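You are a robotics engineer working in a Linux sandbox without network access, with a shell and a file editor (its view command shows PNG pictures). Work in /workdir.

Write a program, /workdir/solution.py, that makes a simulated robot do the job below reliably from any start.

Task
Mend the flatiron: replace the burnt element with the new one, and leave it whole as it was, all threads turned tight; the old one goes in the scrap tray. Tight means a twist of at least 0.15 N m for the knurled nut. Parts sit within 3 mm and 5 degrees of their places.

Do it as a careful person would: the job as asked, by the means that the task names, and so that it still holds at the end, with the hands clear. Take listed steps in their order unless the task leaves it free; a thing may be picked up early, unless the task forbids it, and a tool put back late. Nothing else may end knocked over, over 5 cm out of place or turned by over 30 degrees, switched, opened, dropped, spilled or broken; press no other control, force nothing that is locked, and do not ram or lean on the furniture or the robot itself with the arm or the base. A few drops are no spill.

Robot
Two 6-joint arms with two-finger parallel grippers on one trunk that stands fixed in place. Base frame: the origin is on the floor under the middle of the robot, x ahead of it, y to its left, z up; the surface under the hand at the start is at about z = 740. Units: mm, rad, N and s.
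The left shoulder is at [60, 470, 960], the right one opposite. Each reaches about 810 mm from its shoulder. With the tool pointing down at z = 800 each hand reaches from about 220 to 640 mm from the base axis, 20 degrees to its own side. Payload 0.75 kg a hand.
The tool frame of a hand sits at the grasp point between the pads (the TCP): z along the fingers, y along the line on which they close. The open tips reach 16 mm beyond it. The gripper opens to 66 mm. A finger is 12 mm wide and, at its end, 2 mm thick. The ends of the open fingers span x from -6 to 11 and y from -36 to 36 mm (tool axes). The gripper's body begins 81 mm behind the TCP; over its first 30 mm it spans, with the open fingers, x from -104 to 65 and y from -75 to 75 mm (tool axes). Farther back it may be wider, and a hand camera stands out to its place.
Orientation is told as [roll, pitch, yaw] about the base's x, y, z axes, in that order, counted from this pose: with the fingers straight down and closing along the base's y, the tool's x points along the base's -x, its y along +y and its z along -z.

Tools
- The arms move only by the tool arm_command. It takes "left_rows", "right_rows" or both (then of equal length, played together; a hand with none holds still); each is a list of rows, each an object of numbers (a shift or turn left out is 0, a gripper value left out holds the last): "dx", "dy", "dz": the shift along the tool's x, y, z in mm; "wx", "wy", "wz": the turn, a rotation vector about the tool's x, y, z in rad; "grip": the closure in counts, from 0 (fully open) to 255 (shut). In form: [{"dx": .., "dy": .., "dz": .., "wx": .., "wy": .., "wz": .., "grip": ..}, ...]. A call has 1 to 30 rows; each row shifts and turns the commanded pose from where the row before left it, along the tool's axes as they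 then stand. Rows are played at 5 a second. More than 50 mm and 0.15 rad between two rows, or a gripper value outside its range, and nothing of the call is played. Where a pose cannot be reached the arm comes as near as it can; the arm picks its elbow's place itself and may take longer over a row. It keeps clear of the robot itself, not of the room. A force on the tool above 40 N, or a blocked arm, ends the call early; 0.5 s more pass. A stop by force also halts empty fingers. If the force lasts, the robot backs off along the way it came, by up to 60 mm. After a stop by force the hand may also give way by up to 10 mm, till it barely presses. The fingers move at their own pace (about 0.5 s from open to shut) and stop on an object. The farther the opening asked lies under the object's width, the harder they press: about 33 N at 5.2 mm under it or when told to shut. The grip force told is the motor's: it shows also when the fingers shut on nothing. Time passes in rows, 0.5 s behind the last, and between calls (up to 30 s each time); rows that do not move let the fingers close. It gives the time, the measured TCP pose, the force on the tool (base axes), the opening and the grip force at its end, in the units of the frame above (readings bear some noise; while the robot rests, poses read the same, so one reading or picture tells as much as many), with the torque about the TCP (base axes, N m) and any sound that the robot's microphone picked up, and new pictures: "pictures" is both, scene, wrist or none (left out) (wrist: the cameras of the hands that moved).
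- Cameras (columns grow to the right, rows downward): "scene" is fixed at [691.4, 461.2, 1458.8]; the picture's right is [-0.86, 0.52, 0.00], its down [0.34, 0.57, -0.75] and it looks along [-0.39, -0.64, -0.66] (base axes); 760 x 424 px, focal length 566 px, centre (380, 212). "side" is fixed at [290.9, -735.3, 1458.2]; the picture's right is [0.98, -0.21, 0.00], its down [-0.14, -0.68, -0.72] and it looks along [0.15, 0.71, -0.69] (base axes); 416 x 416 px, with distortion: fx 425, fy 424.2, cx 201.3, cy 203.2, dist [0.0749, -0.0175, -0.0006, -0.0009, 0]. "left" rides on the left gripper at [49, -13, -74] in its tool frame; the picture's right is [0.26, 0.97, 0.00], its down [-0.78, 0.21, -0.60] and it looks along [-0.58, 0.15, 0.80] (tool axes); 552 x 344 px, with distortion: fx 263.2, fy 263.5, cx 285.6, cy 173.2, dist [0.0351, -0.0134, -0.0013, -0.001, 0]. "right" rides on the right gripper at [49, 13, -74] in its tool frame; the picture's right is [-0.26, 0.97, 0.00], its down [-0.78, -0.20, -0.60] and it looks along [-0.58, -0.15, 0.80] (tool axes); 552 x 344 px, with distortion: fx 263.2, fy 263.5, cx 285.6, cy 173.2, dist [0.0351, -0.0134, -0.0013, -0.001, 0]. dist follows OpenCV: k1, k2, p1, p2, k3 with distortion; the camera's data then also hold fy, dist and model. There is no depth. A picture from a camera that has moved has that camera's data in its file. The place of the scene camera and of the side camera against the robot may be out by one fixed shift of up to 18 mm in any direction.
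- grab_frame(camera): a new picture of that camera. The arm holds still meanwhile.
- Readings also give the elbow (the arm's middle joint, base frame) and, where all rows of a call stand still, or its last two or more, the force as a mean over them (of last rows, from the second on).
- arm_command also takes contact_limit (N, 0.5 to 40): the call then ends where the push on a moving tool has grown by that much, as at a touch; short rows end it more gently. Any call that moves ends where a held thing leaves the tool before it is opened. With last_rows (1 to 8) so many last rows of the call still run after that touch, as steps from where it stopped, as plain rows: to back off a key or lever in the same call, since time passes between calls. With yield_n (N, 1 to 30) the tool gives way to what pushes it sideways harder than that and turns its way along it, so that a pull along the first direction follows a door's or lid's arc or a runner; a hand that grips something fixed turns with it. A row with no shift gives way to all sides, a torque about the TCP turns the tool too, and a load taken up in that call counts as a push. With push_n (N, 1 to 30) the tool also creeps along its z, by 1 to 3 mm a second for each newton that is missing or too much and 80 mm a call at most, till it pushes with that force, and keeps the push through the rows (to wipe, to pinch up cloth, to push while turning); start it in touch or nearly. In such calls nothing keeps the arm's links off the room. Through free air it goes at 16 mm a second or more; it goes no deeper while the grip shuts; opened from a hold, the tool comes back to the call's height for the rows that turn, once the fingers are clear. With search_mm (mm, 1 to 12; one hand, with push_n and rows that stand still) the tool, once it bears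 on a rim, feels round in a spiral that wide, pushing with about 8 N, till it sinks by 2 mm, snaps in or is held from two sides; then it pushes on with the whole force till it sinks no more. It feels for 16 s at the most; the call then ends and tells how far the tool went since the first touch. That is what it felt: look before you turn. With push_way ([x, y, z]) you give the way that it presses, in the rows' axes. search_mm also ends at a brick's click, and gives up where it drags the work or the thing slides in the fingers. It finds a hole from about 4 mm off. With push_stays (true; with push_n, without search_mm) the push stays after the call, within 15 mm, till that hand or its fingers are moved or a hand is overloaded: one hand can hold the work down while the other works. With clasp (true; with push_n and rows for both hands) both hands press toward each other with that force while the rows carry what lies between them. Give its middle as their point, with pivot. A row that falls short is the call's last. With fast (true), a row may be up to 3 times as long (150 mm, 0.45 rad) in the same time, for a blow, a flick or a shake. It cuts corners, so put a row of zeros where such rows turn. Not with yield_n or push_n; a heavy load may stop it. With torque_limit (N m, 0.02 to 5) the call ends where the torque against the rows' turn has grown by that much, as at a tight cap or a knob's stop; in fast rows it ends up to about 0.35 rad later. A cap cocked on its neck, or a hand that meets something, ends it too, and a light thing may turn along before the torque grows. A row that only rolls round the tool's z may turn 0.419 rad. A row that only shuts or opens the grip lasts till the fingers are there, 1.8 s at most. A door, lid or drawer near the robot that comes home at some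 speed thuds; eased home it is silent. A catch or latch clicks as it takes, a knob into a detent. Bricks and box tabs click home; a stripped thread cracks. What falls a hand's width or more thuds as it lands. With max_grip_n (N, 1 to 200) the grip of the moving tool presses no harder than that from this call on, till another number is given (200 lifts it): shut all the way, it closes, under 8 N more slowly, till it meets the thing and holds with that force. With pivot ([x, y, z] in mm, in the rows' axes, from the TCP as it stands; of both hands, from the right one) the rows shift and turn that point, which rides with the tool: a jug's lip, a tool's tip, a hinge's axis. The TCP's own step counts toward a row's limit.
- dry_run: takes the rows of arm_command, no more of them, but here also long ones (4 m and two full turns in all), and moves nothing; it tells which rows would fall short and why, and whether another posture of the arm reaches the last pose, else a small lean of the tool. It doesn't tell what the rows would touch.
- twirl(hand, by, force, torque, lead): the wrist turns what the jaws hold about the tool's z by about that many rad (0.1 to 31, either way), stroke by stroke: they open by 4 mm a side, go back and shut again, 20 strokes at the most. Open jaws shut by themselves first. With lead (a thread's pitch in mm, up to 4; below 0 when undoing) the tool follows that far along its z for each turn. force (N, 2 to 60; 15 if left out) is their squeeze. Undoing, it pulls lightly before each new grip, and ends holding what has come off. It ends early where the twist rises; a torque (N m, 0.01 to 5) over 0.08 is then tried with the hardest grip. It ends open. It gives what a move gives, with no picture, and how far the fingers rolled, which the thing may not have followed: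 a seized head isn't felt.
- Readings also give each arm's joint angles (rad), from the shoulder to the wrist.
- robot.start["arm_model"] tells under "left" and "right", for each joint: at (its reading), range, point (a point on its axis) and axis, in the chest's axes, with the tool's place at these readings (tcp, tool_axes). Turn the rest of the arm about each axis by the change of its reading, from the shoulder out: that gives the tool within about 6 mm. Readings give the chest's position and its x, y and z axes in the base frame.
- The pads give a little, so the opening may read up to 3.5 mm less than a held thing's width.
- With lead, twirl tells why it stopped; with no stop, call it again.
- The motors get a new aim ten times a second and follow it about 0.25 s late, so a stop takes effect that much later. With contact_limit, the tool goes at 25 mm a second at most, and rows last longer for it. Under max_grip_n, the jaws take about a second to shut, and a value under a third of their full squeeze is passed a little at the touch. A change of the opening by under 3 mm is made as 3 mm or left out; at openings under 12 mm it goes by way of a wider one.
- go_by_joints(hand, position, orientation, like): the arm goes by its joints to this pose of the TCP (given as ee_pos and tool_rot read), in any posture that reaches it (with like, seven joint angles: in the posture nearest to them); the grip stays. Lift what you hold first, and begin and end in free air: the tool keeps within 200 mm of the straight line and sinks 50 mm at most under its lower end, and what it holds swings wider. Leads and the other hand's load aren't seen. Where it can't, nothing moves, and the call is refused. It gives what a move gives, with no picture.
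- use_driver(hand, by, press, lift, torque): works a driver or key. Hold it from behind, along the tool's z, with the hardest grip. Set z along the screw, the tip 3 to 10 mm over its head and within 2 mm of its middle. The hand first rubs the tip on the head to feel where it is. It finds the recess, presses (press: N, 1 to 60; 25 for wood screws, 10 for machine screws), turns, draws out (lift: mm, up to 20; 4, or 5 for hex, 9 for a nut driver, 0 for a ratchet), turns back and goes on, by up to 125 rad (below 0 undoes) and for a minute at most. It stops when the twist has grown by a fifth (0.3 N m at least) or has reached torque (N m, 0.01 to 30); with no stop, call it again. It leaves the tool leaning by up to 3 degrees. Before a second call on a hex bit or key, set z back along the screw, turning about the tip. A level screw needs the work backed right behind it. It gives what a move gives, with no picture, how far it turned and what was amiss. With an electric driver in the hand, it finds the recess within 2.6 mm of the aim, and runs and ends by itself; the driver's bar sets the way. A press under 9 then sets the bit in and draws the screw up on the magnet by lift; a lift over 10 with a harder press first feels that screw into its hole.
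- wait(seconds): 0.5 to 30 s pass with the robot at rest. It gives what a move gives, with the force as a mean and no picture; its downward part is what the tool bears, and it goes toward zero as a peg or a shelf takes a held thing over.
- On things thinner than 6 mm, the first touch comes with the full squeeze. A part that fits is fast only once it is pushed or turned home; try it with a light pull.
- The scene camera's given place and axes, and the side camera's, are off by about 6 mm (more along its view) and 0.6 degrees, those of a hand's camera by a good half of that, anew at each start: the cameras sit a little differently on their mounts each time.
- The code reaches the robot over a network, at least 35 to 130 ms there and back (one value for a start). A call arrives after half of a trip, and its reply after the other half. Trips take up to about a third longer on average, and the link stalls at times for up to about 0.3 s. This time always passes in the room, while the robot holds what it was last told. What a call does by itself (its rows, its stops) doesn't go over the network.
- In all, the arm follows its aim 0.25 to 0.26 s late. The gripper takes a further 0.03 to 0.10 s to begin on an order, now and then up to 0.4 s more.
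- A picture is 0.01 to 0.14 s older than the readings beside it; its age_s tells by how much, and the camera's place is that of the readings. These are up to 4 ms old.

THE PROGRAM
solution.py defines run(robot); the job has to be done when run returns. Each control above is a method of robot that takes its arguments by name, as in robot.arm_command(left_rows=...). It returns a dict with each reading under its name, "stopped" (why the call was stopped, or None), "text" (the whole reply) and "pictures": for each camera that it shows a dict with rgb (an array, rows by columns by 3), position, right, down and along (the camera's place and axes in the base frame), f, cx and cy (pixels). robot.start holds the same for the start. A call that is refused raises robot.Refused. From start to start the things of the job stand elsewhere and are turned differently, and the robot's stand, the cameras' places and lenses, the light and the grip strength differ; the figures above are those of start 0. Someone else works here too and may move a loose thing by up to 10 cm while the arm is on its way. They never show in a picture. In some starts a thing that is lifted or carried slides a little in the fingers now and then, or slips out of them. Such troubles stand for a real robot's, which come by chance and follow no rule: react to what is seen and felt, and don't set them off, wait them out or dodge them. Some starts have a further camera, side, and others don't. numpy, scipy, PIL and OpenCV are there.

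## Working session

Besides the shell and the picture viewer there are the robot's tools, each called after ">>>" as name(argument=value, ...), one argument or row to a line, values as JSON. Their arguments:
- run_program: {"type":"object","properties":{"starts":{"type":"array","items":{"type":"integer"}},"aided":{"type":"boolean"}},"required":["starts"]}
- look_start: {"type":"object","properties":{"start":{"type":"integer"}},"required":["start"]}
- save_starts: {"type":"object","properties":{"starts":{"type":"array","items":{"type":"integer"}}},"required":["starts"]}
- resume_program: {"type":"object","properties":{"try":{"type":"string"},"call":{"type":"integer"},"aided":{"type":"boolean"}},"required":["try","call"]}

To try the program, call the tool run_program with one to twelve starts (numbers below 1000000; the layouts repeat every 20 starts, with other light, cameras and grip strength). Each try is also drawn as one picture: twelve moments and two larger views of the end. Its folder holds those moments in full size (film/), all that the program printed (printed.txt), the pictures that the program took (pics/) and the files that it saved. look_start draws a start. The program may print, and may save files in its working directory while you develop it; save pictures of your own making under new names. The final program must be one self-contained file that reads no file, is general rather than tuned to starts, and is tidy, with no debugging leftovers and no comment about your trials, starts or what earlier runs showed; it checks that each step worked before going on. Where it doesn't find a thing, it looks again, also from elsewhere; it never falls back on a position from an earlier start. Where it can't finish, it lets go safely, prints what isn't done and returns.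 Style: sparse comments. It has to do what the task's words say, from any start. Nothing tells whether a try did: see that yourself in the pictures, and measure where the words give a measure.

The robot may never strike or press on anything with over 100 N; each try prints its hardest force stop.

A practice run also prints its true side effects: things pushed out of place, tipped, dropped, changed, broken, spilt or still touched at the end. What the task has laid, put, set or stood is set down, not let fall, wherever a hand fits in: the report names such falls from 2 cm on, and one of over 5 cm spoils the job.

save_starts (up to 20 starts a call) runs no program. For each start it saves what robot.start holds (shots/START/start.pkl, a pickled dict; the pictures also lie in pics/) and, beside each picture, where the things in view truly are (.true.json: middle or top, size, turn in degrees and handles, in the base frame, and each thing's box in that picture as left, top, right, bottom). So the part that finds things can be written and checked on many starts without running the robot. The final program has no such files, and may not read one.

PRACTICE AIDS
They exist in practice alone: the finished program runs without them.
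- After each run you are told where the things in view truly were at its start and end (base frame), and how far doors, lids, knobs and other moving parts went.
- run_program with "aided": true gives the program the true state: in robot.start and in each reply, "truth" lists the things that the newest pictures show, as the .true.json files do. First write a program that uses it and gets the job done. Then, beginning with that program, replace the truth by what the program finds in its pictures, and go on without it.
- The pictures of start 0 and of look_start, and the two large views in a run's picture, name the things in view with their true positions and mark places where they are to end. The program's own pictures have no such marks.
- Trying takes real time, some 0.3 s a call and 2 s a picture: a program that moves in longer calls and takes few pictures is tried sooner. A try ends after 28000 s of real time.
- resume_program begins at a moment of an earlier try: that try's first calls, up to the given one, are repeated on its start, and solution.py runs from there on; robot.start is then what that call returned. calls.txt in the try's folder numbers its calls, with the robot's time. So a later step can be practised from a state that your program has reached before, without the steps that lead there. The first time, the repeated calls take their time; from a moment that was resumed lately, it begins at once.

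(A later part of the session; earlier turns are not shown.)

```bash
cd /workdir && sed -n '/step 8/,/step 9/p' runs/027_start240/log.txt | sed -E 's/ new eleme.*(iron cove[^ ]*).*([0-9.]+s)$/ \1/; s/  +/ /g; s/\[ /[/g; s/ \]/]/g' | grep -v "^ plan\|^ offset" | cut -c1-165 | sed -n '14,100p'
```

```text
 refit [348] True cover 0.97/125 [9.45 132.97 -0.33 -0.02 -0.25 0.56] iron cove[491,-148,794]-90/0
#349 3172s t=774.5 2r r p [493. -127.8 857.2] e [-0.3 -0.8 0.1] [-0.1 0. 0.] F [1.5 0.7 1.4] T [-0.11 0.06 0.04] w 41.8 0.1 
#350 3174s t=776.0 4r r p [493.5 -127.5 837.6] e [0.1 -0.4 0.5] [-0. 0. -0.] F [1.3 0. 2.2] T [-0.1 0.09 0.] w 41.8 0.0 
#351 3176s t=777.1 2r r p [493.9 -127.3 831.3] e [0.5 -0.2 0.2] [-0.1 0. 0.1] F [1. 0.3 2.1] T [-0.11 0.09 -0.01] w 41.8 0.1 
 approach 16.6s
#352 3184s t=778.6 1r r p [493.7 -127.3 831.] e [0.3 -0.2 -0.1] [-0.1 0. 0.1] F [1.8 1.5 4.3] T [-0.06 0.04 -0.01] w 18.6 32.7 
 clasp 8.2s
#353 3190s t=780.3 5r r p [495.9 -125.1 862.2] e [2.2 2.1 6.2] [0.6 -0.5 -0.] F [2.8 2. -1.3] T [0.01 0. -0.02] w 19.1 0.0 
#354 snap right [1. 0.8 1.9]
 refit [354] False cover 0.19/67 [5.3 137.59 32.69 0.8 0.6 0.52] iron cove[493,-148,794]-90/0
#355 3194s t=782.2 2r r p [496.9 -124.5 864.9] e [-1.1 -1.1 13.5] [0.7 -1. 0.] F [1.9 1.1 0.4] T [-0.06 0.09 -0.02] w 0.0 24.6 stopped in row 1 (right hand): the hel
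#356 3196s t=783.8 4r r p [498.6 -123.8 921.3] e [1.7 0.7 12.5] [0.9 -1.3 0.] F [0. 0.6 -2.6] T [0.06 -0.07 0.02] w 0.0 25.1 
#357 3202s t=788.0 17r r p [453.8 -114.2 915.] e [3.1 0.8 6.2] [0.8 -0.9 -0.2] F [7.2 6.1 0.2] T [-0.07 0.1 -0.02] w 0.0 24.7 
#358 3204s t=789.0 2r r p [452.4 -113.4 908.1] e [1.6 1.6 11.2] [1. -0.9 -0.4] F [0.8 0.9 0.9] T [-0.11 0.06 0.01] w 0.0 24.4 
#359 snap right [-0.1 -0.2 -0.1]
#360 3210s t=792.8 14r r p [473.6 -167.1 912.7] e [1.6 -1.7 3.2] [0.2 -0.2 -0.3] F [6.9 4.8 -1.2] T [-0.09 0.06 -0.01] w 0.0 24.7 
#361 3211s t=793.8 2r r p [474.9 -165.7 903.4] e [2.9 -0.3 6.6] [0.6 -0.5 0.] F [0.2 0. 1.1] T [-0.13 0.09 -0.02] w 0.0 24.6 
#362 snap right [0.1 0.1 -0.1]
 search cover [359, 362] False [475.35 -165.67 825.37 0.3 0.8 -107.4] 0.19 moved [0. 0. 0.] 2.2s
#363 3218s t=797.1 2r r p [475.4 -163.4 910.5] e [0.5 2.2 1.7] [0.2 -0.3 -0.] F [0.3 -0.2 -2.9] T [0.08 -0.13 -0.01] w 0.0 24.4 
#364 3223s t=801.0 15r r p [416.1 -98. 970.2] e [-0. 1.5 2.6] [0.1 -0.2 0.] F [-5.8 -5.8 -2.3] T [0.08 -0.13 -0.01] w 0.0 24.6 
#365 snap right [0.2 -0. 0.2]
#366 3227s t=803.5 8r r p [419.6 -156.5 970.2] e [0.4 1.9 2.6] [0.3 -0.3 -0.] F [5.4 4. 0.1] T [-0.07 0.12 -0.03] w 0.0 24.2 
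#367 snap right [0.3 0.1 -0.1]
#368 3232s t=806.2 9r r p [460.8 -202.6 969.7] e [1.4 -1.2 2.1] [0.3 -0. -0.2] F [-3.2 -2.1 0.2] T [-0.09 0.01 0.04] w 0.0 24.2 
#369 snap right [0.1 0.3 0.3]
#370 3239s t=810.2 15r r p [331.1 -420.2 988.6] e [1.1 -0.2 -1.4] [0.6 -0.4 -0.1] F [4.4 0.9 -0.2] T [0.02 -0.12 -0.01] w 0.0 24.6 
#371 3244s t=813.7 14r l p [487.5 33.7 924.8] e [3.4 1.5 4.1] [-0.5 0.1 0.3] F [-7. 4.8 -1.5] T [-0.02 -0.12 0.04] w 65.5 0.1 
#372 snap left [-0.1 -0. 0.]
#373 3248s t=816.5 9r l p [395.5 -27.8 935.3] e [0.3 -1.9 -0.3] [-0.1 0. -0.1] F [-4. 5.7 -0.4] T [-0.03 0.04 0.02] w 65.5 0.0 
#374 snap left [0.2 -0. -0.1]
#375 3251s t=819.1 9r l p [315.3 -105.8 888.2] e [-1.5 0.3 1.2] [-0.4 0.1 -0.2] F [-1.5 8.8 0.6] T [-0.1 0.04 -0.09] w 65.5 0.0 
#376 snap left [-0. -0.1 0.2]
 search cover [369, 372, 374, 376] True [495.16 -129.7 751.51 0.61 0.5 -88.99] 0.7 moved [164.4 290.2 -159.1] 40.9s
#377 3338s t=854.3 22r l p [330. 420.9 986.8] e [0. 0.9 -3.2] [-0.1 0.2 -0.2] F [0.1 0.4 -1.7] T [-0.07 -0.14 0.02] w 65.5 0.1 
#378 3345s t=858.9 19r r p [493.5 -130.2 880.] e [-0.4 -0.6 5.5] [0.2 -0.6 0.3] F [-6.2 -4.2 -0.8] T [0.16 -0.09 -0.03] w 0.0 25.1 
#379 3346s t=860.0 1r r p [494.4 -130.1 880.3] e [0.5 -0.5 5.8] [0.1 -0.7 0.3] F [-3.3 -2.3 -0.3] T [0.01 0.02 -0.01] w 42.3 0.1 
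#380 snap right [0.1 0.2 0.2]
 refit [380] False cover 0.13/105 [10.69 135.78 49.1 1.24 0.65 1.53] iron cove[493,-148,794]-90/0
#381 3350s t=861.6 3r r p [497.6 -126.8 857.2] e [1.4 2. 5.8] [0.4 -0.6 -0.] F [-6.2 -4.5 0.5] T [-0.08 0.03 0.03] w 42.3 0.1 
#382 3353s t=864.1 9r r p [497.8 -125.7 831.9] e [1.6 3.2 4.5] [0.7 -0.7 0.2] F [-0.3 0.3 1.8] T [-0.03 0.06 0.03] w 42.3 0.1 
#383 3355s t=864.9 1r r p [497.8 -125.7 831.9] e [1.6 3.2 4.5] [0.7 -0.7 0.2] F [-0.1 0.1 1.7] T [-0.08 0.05 0.03] w 42.3 0.2 
#384 3357s t=866.6 5r r p [496.1 -127.1 874.6] e [-1.2 -1. -2.4] [-0.3 0.6 -0.2] F [0.7 -0.1 -4.] T [0.12 -0.08 0.01] w 42.3 0.0 
 release 3.8s
 recover 9.5s
#385 3359s t=867.7 2r r p [495.6 -127.3 882.3] e [-0.5 -0.2 -1.1] [-0.1 -0. -0.] F [1.1 0.4 -2.4] T [0.1 -0.09 -0.01] w 42.3 0.1 
#386 3365s t=871.8 17r r p [453. -114.5 896.6] e [1.8 1.5 -0.2] [0.3 -0.1 -0.1] F [6.7 5.7 -0.4] T [0.05 -0.02 -0.02] w 42.3 0.0 
#387 3366s t=872.9 1r r p [452.7 -114.7 897.] e [1.5 1.3 0.2] [0.3 -0.1 -0.1] F [7. 6.4 -1.3] T [0.02 -0.04 -0.01] w 66.1 0.1 
#388 snap right [0.2 0. -0.2]
#389 3372s t=876.6 14r r p [472.5 -165.5 897.1] e [0.1 1. 0.2] [-0.1 -0.2 0.4] F [6.3 4.9 0.] T [-0.12 0.06 -0.02] w 66.1 0.1 
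#390 snap right [-0.3 0.2 -0.1]
 search cover [388, 390] True [494.47 -128.33 753.03 -0.23 -0.17 -89.38] 0.86 moved [-4.2 -2.5 -1.] 2.5s
#391 3380s t=880.2 5r r p [494.8 -125.4 883.3] e [-0.1 1.3 -0.2] [-0.2 0. -0.1] F [-7. -5. -0.7] T [0.04 -0.11 -0.01] w 66.1 0.1 
#392 3382s t=881.3 2r r p [495.2 -125.5 877.6] e [0.2 1.2 1.6] [0.1 -0.2 -0.] F [1.7 2.5 0.9] T [-0.11 0.06 -0.01] w 66.1 0.0 
#393 3384s t=882.3 1r r p [495.1 -125.1 877.1] e [0.1 1.6 1.1] [0.2 -0.3 0.1] F [1.7 0.8 1.9] T [-0.12 0.06 0.] w 42.0 0.0 
#394 snap right [-0.2 0.4 0.]
 refit [394] True cover 0.98/130 [8.53 134.65 -0.27 -0.26 -0.22 1.07] iron cove[493,-148,794]-90/0
#395 3386s t=883.7 2r r p [496. -125.7 859.1] e [0.6 0.4 2.] [0.2 -0.2 0.2] F [1.4 1.4 1.8] T [-0.07 0.1 0.] w 42.0 0.0 
#396 3389s t=885.2 4r r p [496. -126.2 838.7] e [0.6 -0. 1.6] [0.1 -0.1 0.1] F [1.7 1.2 2.1] T [-0.12 0.09 0.] w 42.0 0.1 
#397 3390s t=886.2 2r r p [496.2 -126.4 831.6] e [0.8 -0.2 0.4] [0.1 -0.1 -0.2] F [1.3 0.4 1.4] T [-0.08 0.07 0.01] w 42.0 0.1 
 approach 14.8s
#398 3397s t=887.3 1r r p [496. -126.3 831.3] e [0.6 -0.1 0.1] [0.1 0. -0.4] F [0.6 1.1 5.2] T [-0.15 0.04 0.] w 18.6 32.9 
 clasp 6.4s
#399 3404s t=889.0 5r r p [495.3 -125.6 855.9] e [-0.7 0.7 -0.4] [0.2 0.3 0.1] F [1. 0.4 -6.7] T [0.02 -0.08 0.02] w 18.6 33.0 
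#400 snap right [0.1 0.5 0.2]
 refit [400] True cover 0.83/70 [6.52 134.5 23.65 -0.31 -0.08 1.] iron cove[493,-147,818]-90/0
 lift 8.4s
#401 3409s t=891.1 4r r p [496. -125.8 909.3] e [0.6 -0.7 0.5] [0.1 -0. 0.2] F [0.8 0.8 -6.3] T [0.06 -0.13 -0.01] w 18.6 32.9 
#402 3414s t=893.3 8r r p [361. -116.4 907.8] e [0.5 1.9 -0.9] [0.2 -0.4 -0.2] F [4.4 5.2 -2.5] T [-0.08 0.09 0.] w 18.6 33.5 
#403 3416s t=894.4 2r r p [359.6 -117.8 896.3] e [-0.9 0.5 -3.] [0.1 0.1 -0.2] F [0.5 -0.7 -0.9] T [-0.1 0.04 0.01] w 18.6 33.0 
#404 3424s t=898.2 15r l p [157.6 -28.7 979.5] e [0.9 -0.3 -0.8] [0.3 0.1 0.2] F [0.1 4.9 -1.1] T [-0.14 0.06 -0.05] w 65.5 0.1 
#405 snap left [0.2 0.1 -0.2]
#406 3428s t=900.6 7r l p [247.8 31.8 978.3] e [0.4 -0.2 1.7] [-0.4 0.2 0.1] F [-0.1 -1.2 -0.8] T [-0.1 -0.12 -0.01] w 65.5 0.2 
#407 3433s t=902.6 7r l p [338.8 90.8 975.7] e [1.7 -1.7 1.8] [-0.3 -0.5 -0.2] F [0. -0.1 0.9] T [-0.05 -0.09 0.03] w 65.5 0.0 
#408 snap left [-0.2 0.1 -0.1]
 watch 17.4s
#409 snap right [-0.3 0.1 -1.3]
 refit [409, 405, 408] True cover 0.87/490 [1.39 -0.95 63.05 -0.26 -0.2 -0.29] sole 0.95/141 [359.84 -116.97 753.01 0.05 0.07 -90.29] iron cove[357,-137,858]-91/0
#410 3441s t=905.7 2r r p [359.9 -117.1 884.5] e [0.1 -0.5 0.6] [-0.2 0.2 0.3] F [0.4 1. -1.6] T [-0.1 0.1 0.03] w 18.6 32.8 
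#411 3444s t=906.7 2r r p [359.6 -117.5 883.5] e [-0.2 -0.9 -0.4] [-0.2 0.2 0.] F [0.6 1.5 -1.1] T [-0.12 0.08 0.02] w 18.6 33.1 
#412 3446s t=907.8 2r r p [359.8 -117.3 883.6] e [-0. -0.8 -0.4] [-0.1 0.1 -0.] F [0.2 0.4 -0.7] T [-0.14 0.04 0.02] w 18.6 32.9 
#413 3448s t=908.9 2r r p [359.8 -117.3 883.6] e [-0. -0.8 -0.4] [-0.1 0.1 -0.] F [-1.4 -1. -1.9] T [-0.02 -0.02 0.02] w 18.6 33.1 
#414 3451s t=910.0 2r r p [359.8 -117.5 882.3] e [0. -0.9 -1.6] [-0.2 0.3 -0.1] F [-2.2 -2.8 -2.3] T [0.01 -0.04 0.] w 18.6 33.1 
#415 3453s t=911.1 2r r p [360.4 -116.6 882.1] e [0.6 -0.1 -1.9] [0.1 -0. -0.] F [1.1 1.2 -1.9] T [-0.12 0.06 0.05] w 18.6 33.1 
 trim [[0.63, 0.02, -1.98], [0.7, 0.02, -1.83]]
#416 3459s t=913.0 6r r p [360.5 -118.1 872.9] e [0.1 -1.5 0.4] [0.3 0.3 0.] F [0.1 0.4 -0.1] T [-0.15 0.02 0.02] w 18.6 33.3 
 thread True 23.1s
```

```bash
cd /workdir; ls; wc -l dev/*.py; cat dev/mk.sh; cat dev/sub.py
```

```text
__pycache__
dev
dev_bak1
pics
runs
shots
solution.py
start0
tmp
   163 dev/a_geom.py
   200 dev/b_arm.py
    76 dev/b_arm0.py
    38 dev/base0.py
   191 dev/c_shapes.py
   319 dev/c_vision.py
   176 dev/d_bench.py
    91 dev/devlog.py
    26 dev/e1.py
    12 dev/e10.py
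    21 dev/e11.py
    26 dev/e12.py
    23 dev/e13.py
     3 dev/e14.py
    10 dev/e15.py
    19 dev/e2.py
    18 dev/e3.py
    16 dev/e4.py
    28 dev/e5.py
    25 dev/e6.py
    40 dev/e7.py
    30 dev/e8.py
    32 dev/e9.py
   560 dev/f_job.py
    20 dev/fing.py
    30 dev/fit.py
    43 dev/fit2.py
    39 dev/fric.py
     1 dev/full.py
    13 dev/g_run.py
    95 dev/h.py
     7 dev/jt.py
     9 dev/lm.py
    14 dev/mont.py
    22 dev/ortho.py
    13 dev/plot.py
    29 dev/prof.py
    21 dev/q.py
   100 dev/sfm.py
     8 dev/sub.py
     7 dev/t.py
  2614 total
#!/bin/sh
cd /workdir; cat dev/a_geom.py dev/b_arm.py dev/c_shapes.py dev/c_vision.py dev/d_bench.py $(ls dev/f_job.py 2>/dev/null) dev/devlog.py "$@" > solution.py; python3 -m py_compile solution.py && wc -l solution.py
def sub(f,*pairs):
    f='/workdir/dev/'+f; s=open(f).read()
    for a,b in zip(pairs[::2],pairs[1::2]):
        if isinstance(a,tuple):
            i=s.index(a[0]); j=s.index(a[1],i); s=s[:i]+b+s[j:]
        else:
            assert s.count(a)==1,(f,a,s.count(a)); s=s.replace(a,b)
    open(f,'w').write(s)
```

```bash
cd /workdir; cat dev/a_geom.py dev/b_arm.py
```

```text
"""Replace the burnt element of a flatiron with two soft arms and their wrist cameras."""
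import contextlib
import copy
import itertools
import math
from collections import namedtuple
from functools import partial

import cv2
import numpy as np
from scipy import ndimage, sparse, spatial
from scipy.spatial.transform import Rotation

DOWN = np.diag([-1.0, 1.0, -1.0])
UP = np.array([0.0, 0.0, 1.0])


class Trouble(Exception):
    """A step did not work and could not be put right."""


class Slip(Trouble):
    """A step went wrong and can be tried again."""


# ---------------------------------------------------------------- geometry

def rot(v):
    return cv2.Rodrigues(np.asarray(v, float).reshape(3, 1))[0]


def rotvec(R):
    return Rotation.from_matrix(R[:3, :3]).as_rotvec()


def frame(p=(0, 0, 0), R=None):
    T = np.eye(4)
    T[:3, 3] = p
    if R is not None:
        T[:3, :3] = R
    return T


def flat(x, y, z, yaw):
    return frame((x, y, z), rot((0, 0, yaw)))


def inv(T):
    return frame(-T[:3, :3].T @ T[:3, 3], T[:3, :3].T)


def apply(T, pts):
    return np.asarray(pts, float) @ T[:3, :3].T + T[:3, 3]


def shifted(T, d):
    return frame(T[:3, 3] + d, T[:3, :3])


def raised(T, dz):
    return shifted(T, UP * dz)


def between(A, B, s):
    return frame(A[:3, 3] + s * (B[:3, 3] - A[:3, 3]), A[:3, :3] @ rot(s * rotvec(inv(A) @ B)))


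def apart(A, B):
    """Distance and angle between two poses."""
    return np.linalg.norm(A[:3, 3] - B[:3, 3]), np.linalg.norm(rotvec(inv(A) @ B))


def yaw_of(T):
    return math.atan2(T[1, 0], T[0, 0])


def tilt_of(T):
    return math.acos(min(1.0, T[2, 2]))


def wrap(a):
    return (a + math.pi) % (2 * math.pi) - math.pi


def unit(v):
    v = np.asarray(v, float)
    return v / np.linalg.norm(v, axis=-1, keepdims=True)


def skew(v):
    S = np.zeros(v.shape[:-1] + (3, 3))
    S[..., 0, 1], S[..., 0, 2], S[..., 1, 2] = -v[..., 2], v[..., 1], -v[..., 0]
    return S - np.swapaxes(S, -1, -2)


def twisted(T, d):
    return frame(T[:3, 3] + d[:3], rot(d[3:]) @ T[:3, :3])


def twist(T, ref):
    return np.r_[T[:3, 3] - ref[:3, 3], rotvec(T @ inv(ref))]


def spread(side, height, tilt, yaw):
    """How uncertain a pose is, in mm and degrees."""
    return np.r_[side, side, height, np.radians([tilt, tilt, yaw])]


def hand_pose(p, heading, pitch=0.0, roll=0.0):
    """Fingers down, camera looking along heading; pitch leans the fingers that way, roll sideways."""
    return frame(p, rot((0, 0, heading)) @ rot((roll, 0, 0)) @ rot((0, -pitch, 0)) @ DOWN)


def camera_pose(picture):
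    axes = np.array([picture[k] for k in ("right", "down", "along")]).T
    return frame(picture["position"], Rotation.from_matrix(axes).as_matrix())


class Chain:
    """Kinematics of one arm, in the terms of its motor readings."""

    def __init__(self, start, side):
        m = start["arm_model"][side]
        chest = frame(start["chest position"], np.array(start["chest axes"], float).T)
        self.live = [j for j, a in enumerate(m["axis"]) if np.linalg.norm(a) > 0.5]
        self.axes = unit(np.array(m["axis"])[self.live]) @ chest[:3, :3].T
        self.points = apply(chest, np.array(m["point"])[self.live])
        self.at = np.array(m["at"])[self.live]
        self.range = np.array(m["range"])[self.live]
        self.tool = chest @ frame(m["tcp"], Rotation.from_matrix(np.array(m["tool_axes"]).T).as_matrix())

    def altered(self, offsets, shoulder):
        """The same arm with its joints misread by the offsets and its shoulder shifted and turned."""
        other, pivot = copy.copy(self), frame(self.points[1])
        G = twisted(pivot, shoulder) @ inv(pivot)
        other.at, other.tool = self.at - offsets, G @ self.tool
        other.axes, other.points = self.axes @ G[:3, :3].T, apply(G, self.points)
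        return other

    def links(self, q):
        T, axes, points = np.eye(4), [], []
        for a, c, d in zip(self.axes, self.points, q - self.at):
            axes.append(T[:3, :3] @ a)
            points.append(T[:3, :3] @ c + T[:3, 3])
            R = rot(a * d)
            T = T @ frame(c - R @ c, R)
        return T @ self.tool, np.array(axes), np.array(points)

    def fk(self, q):
        return self.links(q)[0]

    def ik(self, goal, q):
        """Joint angles near q that give the pose, or None."""
        q = np.array(q, float)
        for _ in range(40):
            T, axes, points = self.links(q)
            err = np.r_[goal[:3, 3] - T[:3, 3], 200 * rotvec(goal @ inv(T))]
            if np.abs(err).max() < 2e-3:
                return q
            J = np.r_[np.cross(axes, T[:3, 3] - points).T, 200 * axes.T]
            step = np.linalg.solve(J.T @ J + np.eye(6), J.T @ err)
            q = np.clip(q + step * min(1.0, 0.5 / np.abs(step).max()), self.range[:, 0], self.range[:, 1])
        return None


# ---------------------------------------------------------------- the soft arm

class Arm:
    """One arm. Poses are corrected by its calibration; orders lead each joint through its friction."""
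    BENT, STRETCHED = 0.64, 0.54
    SLACK = np.radians([0.07, 0.09, 0.1, 0.07, 0.07, 0.12])
    GIVE = np.radians([0, 0, 0.6, 0.8, 0.6, 0])  # for each N m of a load
    STRENGTH = 12.35  # N m that the shoulder can still raise
    # How far each joint rests from its order after a move down (row 0) or up (row 1) its range, and the scatter.
    TRAIL = np.radians([[0.08, 1.55, 0.9, 0.25, 0.25, 0], [-0.08, 0, 0.2, 0.12, 0, -0.2]])
    SCATTER = np.radians([0.1, 0.2, 0.25, 0.2, 0.25, 0.22])

    def __init__(self, robot, side):
        self.robot, self.side = robot, side
        self.chain, self.load, self.hold = Chain(robot.start, side), None, None
        self.read(robot.start)
        self.told_mount = inv(self.told) @ camera_pose(robot.start["pictures"][side])
        self.expected = np.zeros(18)
        self.calibrate(self.expected)
        self.trail = self.TRAIL.copy()
        self.doubt = np.diag(np.r_[self.SCATTER, self.SCATTER, spread(3, 3, 0.3, 0.3)] ** 2)
        self.order = self.q - np.radians([-0.07, 0.45, 0.2, 0.15, 0.3, -0.15])
        self.aim = self.chain.fk(self.order)
        self.goal = self.pose
        self.shoulder = self.chain.points[1]
        self.outward = np.sign(self.shoulder[1])
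        self.rest = hand_pose((330, 420 * self.outward, 990), -0.6 * self.outward)
        self.resting = self.chain.ik(self.rest, self.q)

    def calibrate(self, errors):
        """Errors of the six joints, of the shoulder's place and of the camera's mount."""
        self.errors = errors
        self.real = self.chain.altered(errors[:6], errors[6:12])
        self.mount = twisted(np.eye(4), errors[12:]) @ self.told_mount

    def sway(self, q, point):
        """How each of these errors shifts and turns a point that rides with the camera."""
        tool, axes, points = self.real.links(q)
        turns = lambda axes, at: np.c_[np.cross(axes, point - at), axes]
        base, hand = np.eye(3), tool[:3, :3].T
        return np.r_[turns(axes, points), np.c_[base, 0 * base], turns(base, points[1]),
                     np.c_[hand, 0 * hand], turns(hand, tool[:3, 3])].T

    def read(self, reply):
        self.reply = reply
        get = lambda name: reply[f"{self.side}_{name}"]
        self.q = np.array(get("joint angles"))[self.chain.live]
        self.tell(frame(get("ee_pos"), Rotation.from_euler("xyz", get("tool_rot")).as_matrix() @ DOWN))
        self.force, self.torque = np.array(get("force")), np.array(get("torque"))
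        self.width = get("gripper_width")

    def tell(self, pose):
        q = self.chain.ik(pose, self.q)
        self.told, self.q = pose, self.q if q is None else q
        if self.load:
            self.load.pose = self.pose @ self.hold

    @property
    def pose(self):
        return self.real.fk(self.q)

    def bearing(self, point):
        return math.atan2(point[1] - self.shoulder[1], point[0] - self.shoulder[0])

    @property
    def weight(self):
        return self.load.shape.grip.weight if self.load else 0.0

    def moment(self, q, weight):
        """What the arm and a weight in its hand lay on the shoulder, in N m."""
        tool, _, points = self.real.links(q)
        radii = np.linalg.norm((np.array([points[2], points[4], tool[:3, 3]]) - self.shoulder)[:, :2], axis=1)
        return radii @ (8.3, 9.1, 3.9 + weight) / 1000

    def sag(self, q):
        tool, axes, points = self.real.links(q)
        sag = -self.weight * np.cross(axes, tool[:3, 3] - points)[:, 2] / 1000 * self.GIVE
        sag[1] = math.radians(0.2) * (self.moment(q, self.weight) - 8)
        return sag

    def reaches(self, pose, bent=BENT):
        if np.linalg.norm(pose[:3, 3] - 200 * pose[:3, 2] - self.shoulder) > 615:
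            return False
        q = self.real.ik(pose, self.resting)
        return q is not None and q[2] > bent and q[1] < 1.17 and abs(q[3]) < 1.3 and q[4] > 0.3 and abs(q[5]) < 2.3

    def eased(self, pose):
        """The pose, leaned about the TCP as far as it takes to reach it."""
        axis = unit(np.cross(pose[:3, 3] - self.shoulder, UP))
        for lean in np.arange(0, 0.9, 0.03):
            leaned = twisted(pose, np.r_[0, 0, 0, axis * lean])
            if self.reaches(leaned):
                return leaned
        return pose

    def send(self, rows, **options):
        reply = self.robot.arm_command(**{self.side + "_rows": rows}, **options)
        self.read(reply)
        if reply["stopped"]:
            self.aim, self.order = self.told, self.q
            raise Slip(f"the {self.side} arm was stopped: {reply['stopped']}")

    def rows(self, order):
        aim = self.chain.fk(order)
        dist, angle = apart(self.aim, aim)
        rise = math.radians(np.clip((self.STRENGTH - self.moment(order, self.weight)) / 0.4, 0.5, 5))
        n = max(1, math.ceil(max(dist / 48, angle / 0.145, (self.order[1] - order[1]) / rise)))
        aims = [between(self.aim, aim, k / n) for k in range(n + 1)]
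        steps = [inv(a) @ b for a, b in zip(aims, aims[1:])]
        self.aim, self.order = aim, order
        return [dict(zip(("dx", "dy", "dz", "wx", "wy", "wz"), map(float, np.r_[s[:3, 3], rotvec(s)]))) for s in steps]

    def follow(self, path, free=True):
        """Leads the joints along a path from where they are; in free air it also learns their friction."""
        q, order, way, rows = self.q, self.order, np.zeros(6), []
        for want in path:
            go = np.abs(want - q) > self.SLACK
            way = np.where(go, np.sign(want - q), way)
            order = np.where(go, want - self.sag(want) - np.where(way > 0, self.trail[1], self.trail[0]), order)
            q = np.where(go, want, q)
            rows += self.rows(order)
        rows.append({})
        for i in range(0, len(rows), 30):
            self.send(rows[i:i + 30])
        if free:
            self.learn(way)

    def learn(self, way):
        """Shares out the miss of a move between the friction and the commanded pose, which is never told."""
        _, axes, points = self.chain.links(self.order)
        drift = np.linalg.pinv(np.r_[np.cross(axes, (400, 0, 900) - points).T, axes.T])
        H = np.c_[np.diag(way < 0), np.diag(way > 0), drift * np.abs(way)[:, None]]
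        miss = self.q - self.order - self.sag(self.q) - np.where(way > 0, self.trail[1], self.trail[0])
        self.doubt += np.diag(np.r_[0.6 * np.tile(self.SCATTER, 2), spread(0.1, 0.1, 0.01, 0.01)] ** 2)
        gain = self.doubt @ H.T @ np.linalg.inv(H @ self.doubt @ H.T + np.diag(self.SCATTER ** 2))
        change = gain @ np.clip(miss, -0.025, 0.025)
        self.doubt -= gain @ H @ self.doubt
        span = 3.5 * self.SCATTER
        self.trail = np.clip(self.trail + change[:12].reshape(2, 6), self.TRAIL - span, self.TRAIL + span)
        self.order = self.order + drift @ change[12:]
        self.aim = self.chain.fk(self.order)

    def move(self, goal, step=30.0, free=True, stir=0.0):
        """Straight move. The wrist makes up for big joints whose share is too small to shift them, and with
        stir it leads the fingers round a spiral that grows to that radius."""
        begin, q, path = self.pose, self.q, []
        dist, angle = apart(begin, goal)
        n = max(1, math.ceil(max(dist / step, angle / 0.1)))
        for k in range(1, n + 1):
            pose = between(begin, goal, k / n)
            want = self.real.ik(pose, q)
            if want is None or want[2] < min(self.STRETCHED, q[2] - 0.02):
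                raise Slip(f"the {self.side} arm cannot reach {np.round(pose[:3, 3])}")
            want[:3] = np.where(np.abs(want - q) > self.SLACK, want, q)[:3]
            T, axes, points = self.real.links(want)
            J = np.r_[np.cross(axes, T[:3, 3] - points).T[:2, 3:], 60 * axes.T[:, 3:]]
            aside = (pose - T)[:2, 3] + stir * k / n * (k < n) * np.array([math.cos(k), math.sin(k)])
            want[3:] += np.linalg.lstsq(J, np.r_[aside, 60 * rotvec(pose @ inv(T))], rcond=None)[0]
            q = want
            path.append(want)
        self.goal = goal
        self.follow(path, free)

    def trim(self, goal, marks, within=0.3):
        """With the wrist alone, brings marks (tool frame) over the places that they have at goal."""
        for _ in range(5):
            T, axes, points = self.real.links(self.q)
            miss = (apply(goal, marks) - apply(T, marks))[:, :2]
            J = np.concatenate([np.cross(axes[3:], p - points[3:]).T[:2] for p in apply(T, marks)])
            turns = np.linalg.solve(J.T @ J + 64 * np.eye(3), J.T @ miss.ravel())
            if np.linalg.norm(miss, axis=1).max() < within or (np.abs(turns) < self.SLACK[3:]).all():
                break
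            self.follow([self.q + np.r_[0, 0, 0, turns]])

    def settle(self, goal, side=0.6, height=1.2, tries=5):
        for _ in range(tries):
            self.move(goal)
            miss = self.pose[:3, 3] - goal[:3, 3]
            if np.hypot(*miss[:2]) < side and abs(miss[2]) < height and apart(self.pose, goal)[1] < 0.012:
                break

    def relax(self):
        """Sets the orders midway in the joints' friction, so that the hand does not creep."""
        self.send(self.rows(self.q - self.sag(self.q) - self.trail.mean(0)))

    def roll(self, angle, rate=0.41):
        """Rows that turn the tool about its own axis."""
        n = math.ceil(abs(angle) / rate)
        self.aim = self.aim @ frame(R=rot((0, 0, angle)))
        self.order = self.chain.ik(self.aim, self.order)
        return [{"wz": angle / n}] * n

    def grip(self, width):
        self.send([jaws(width)])


def jaws(width):
    return {"grip": float(np.clip(255 * (1 - width / 66), 0, 255))}
```

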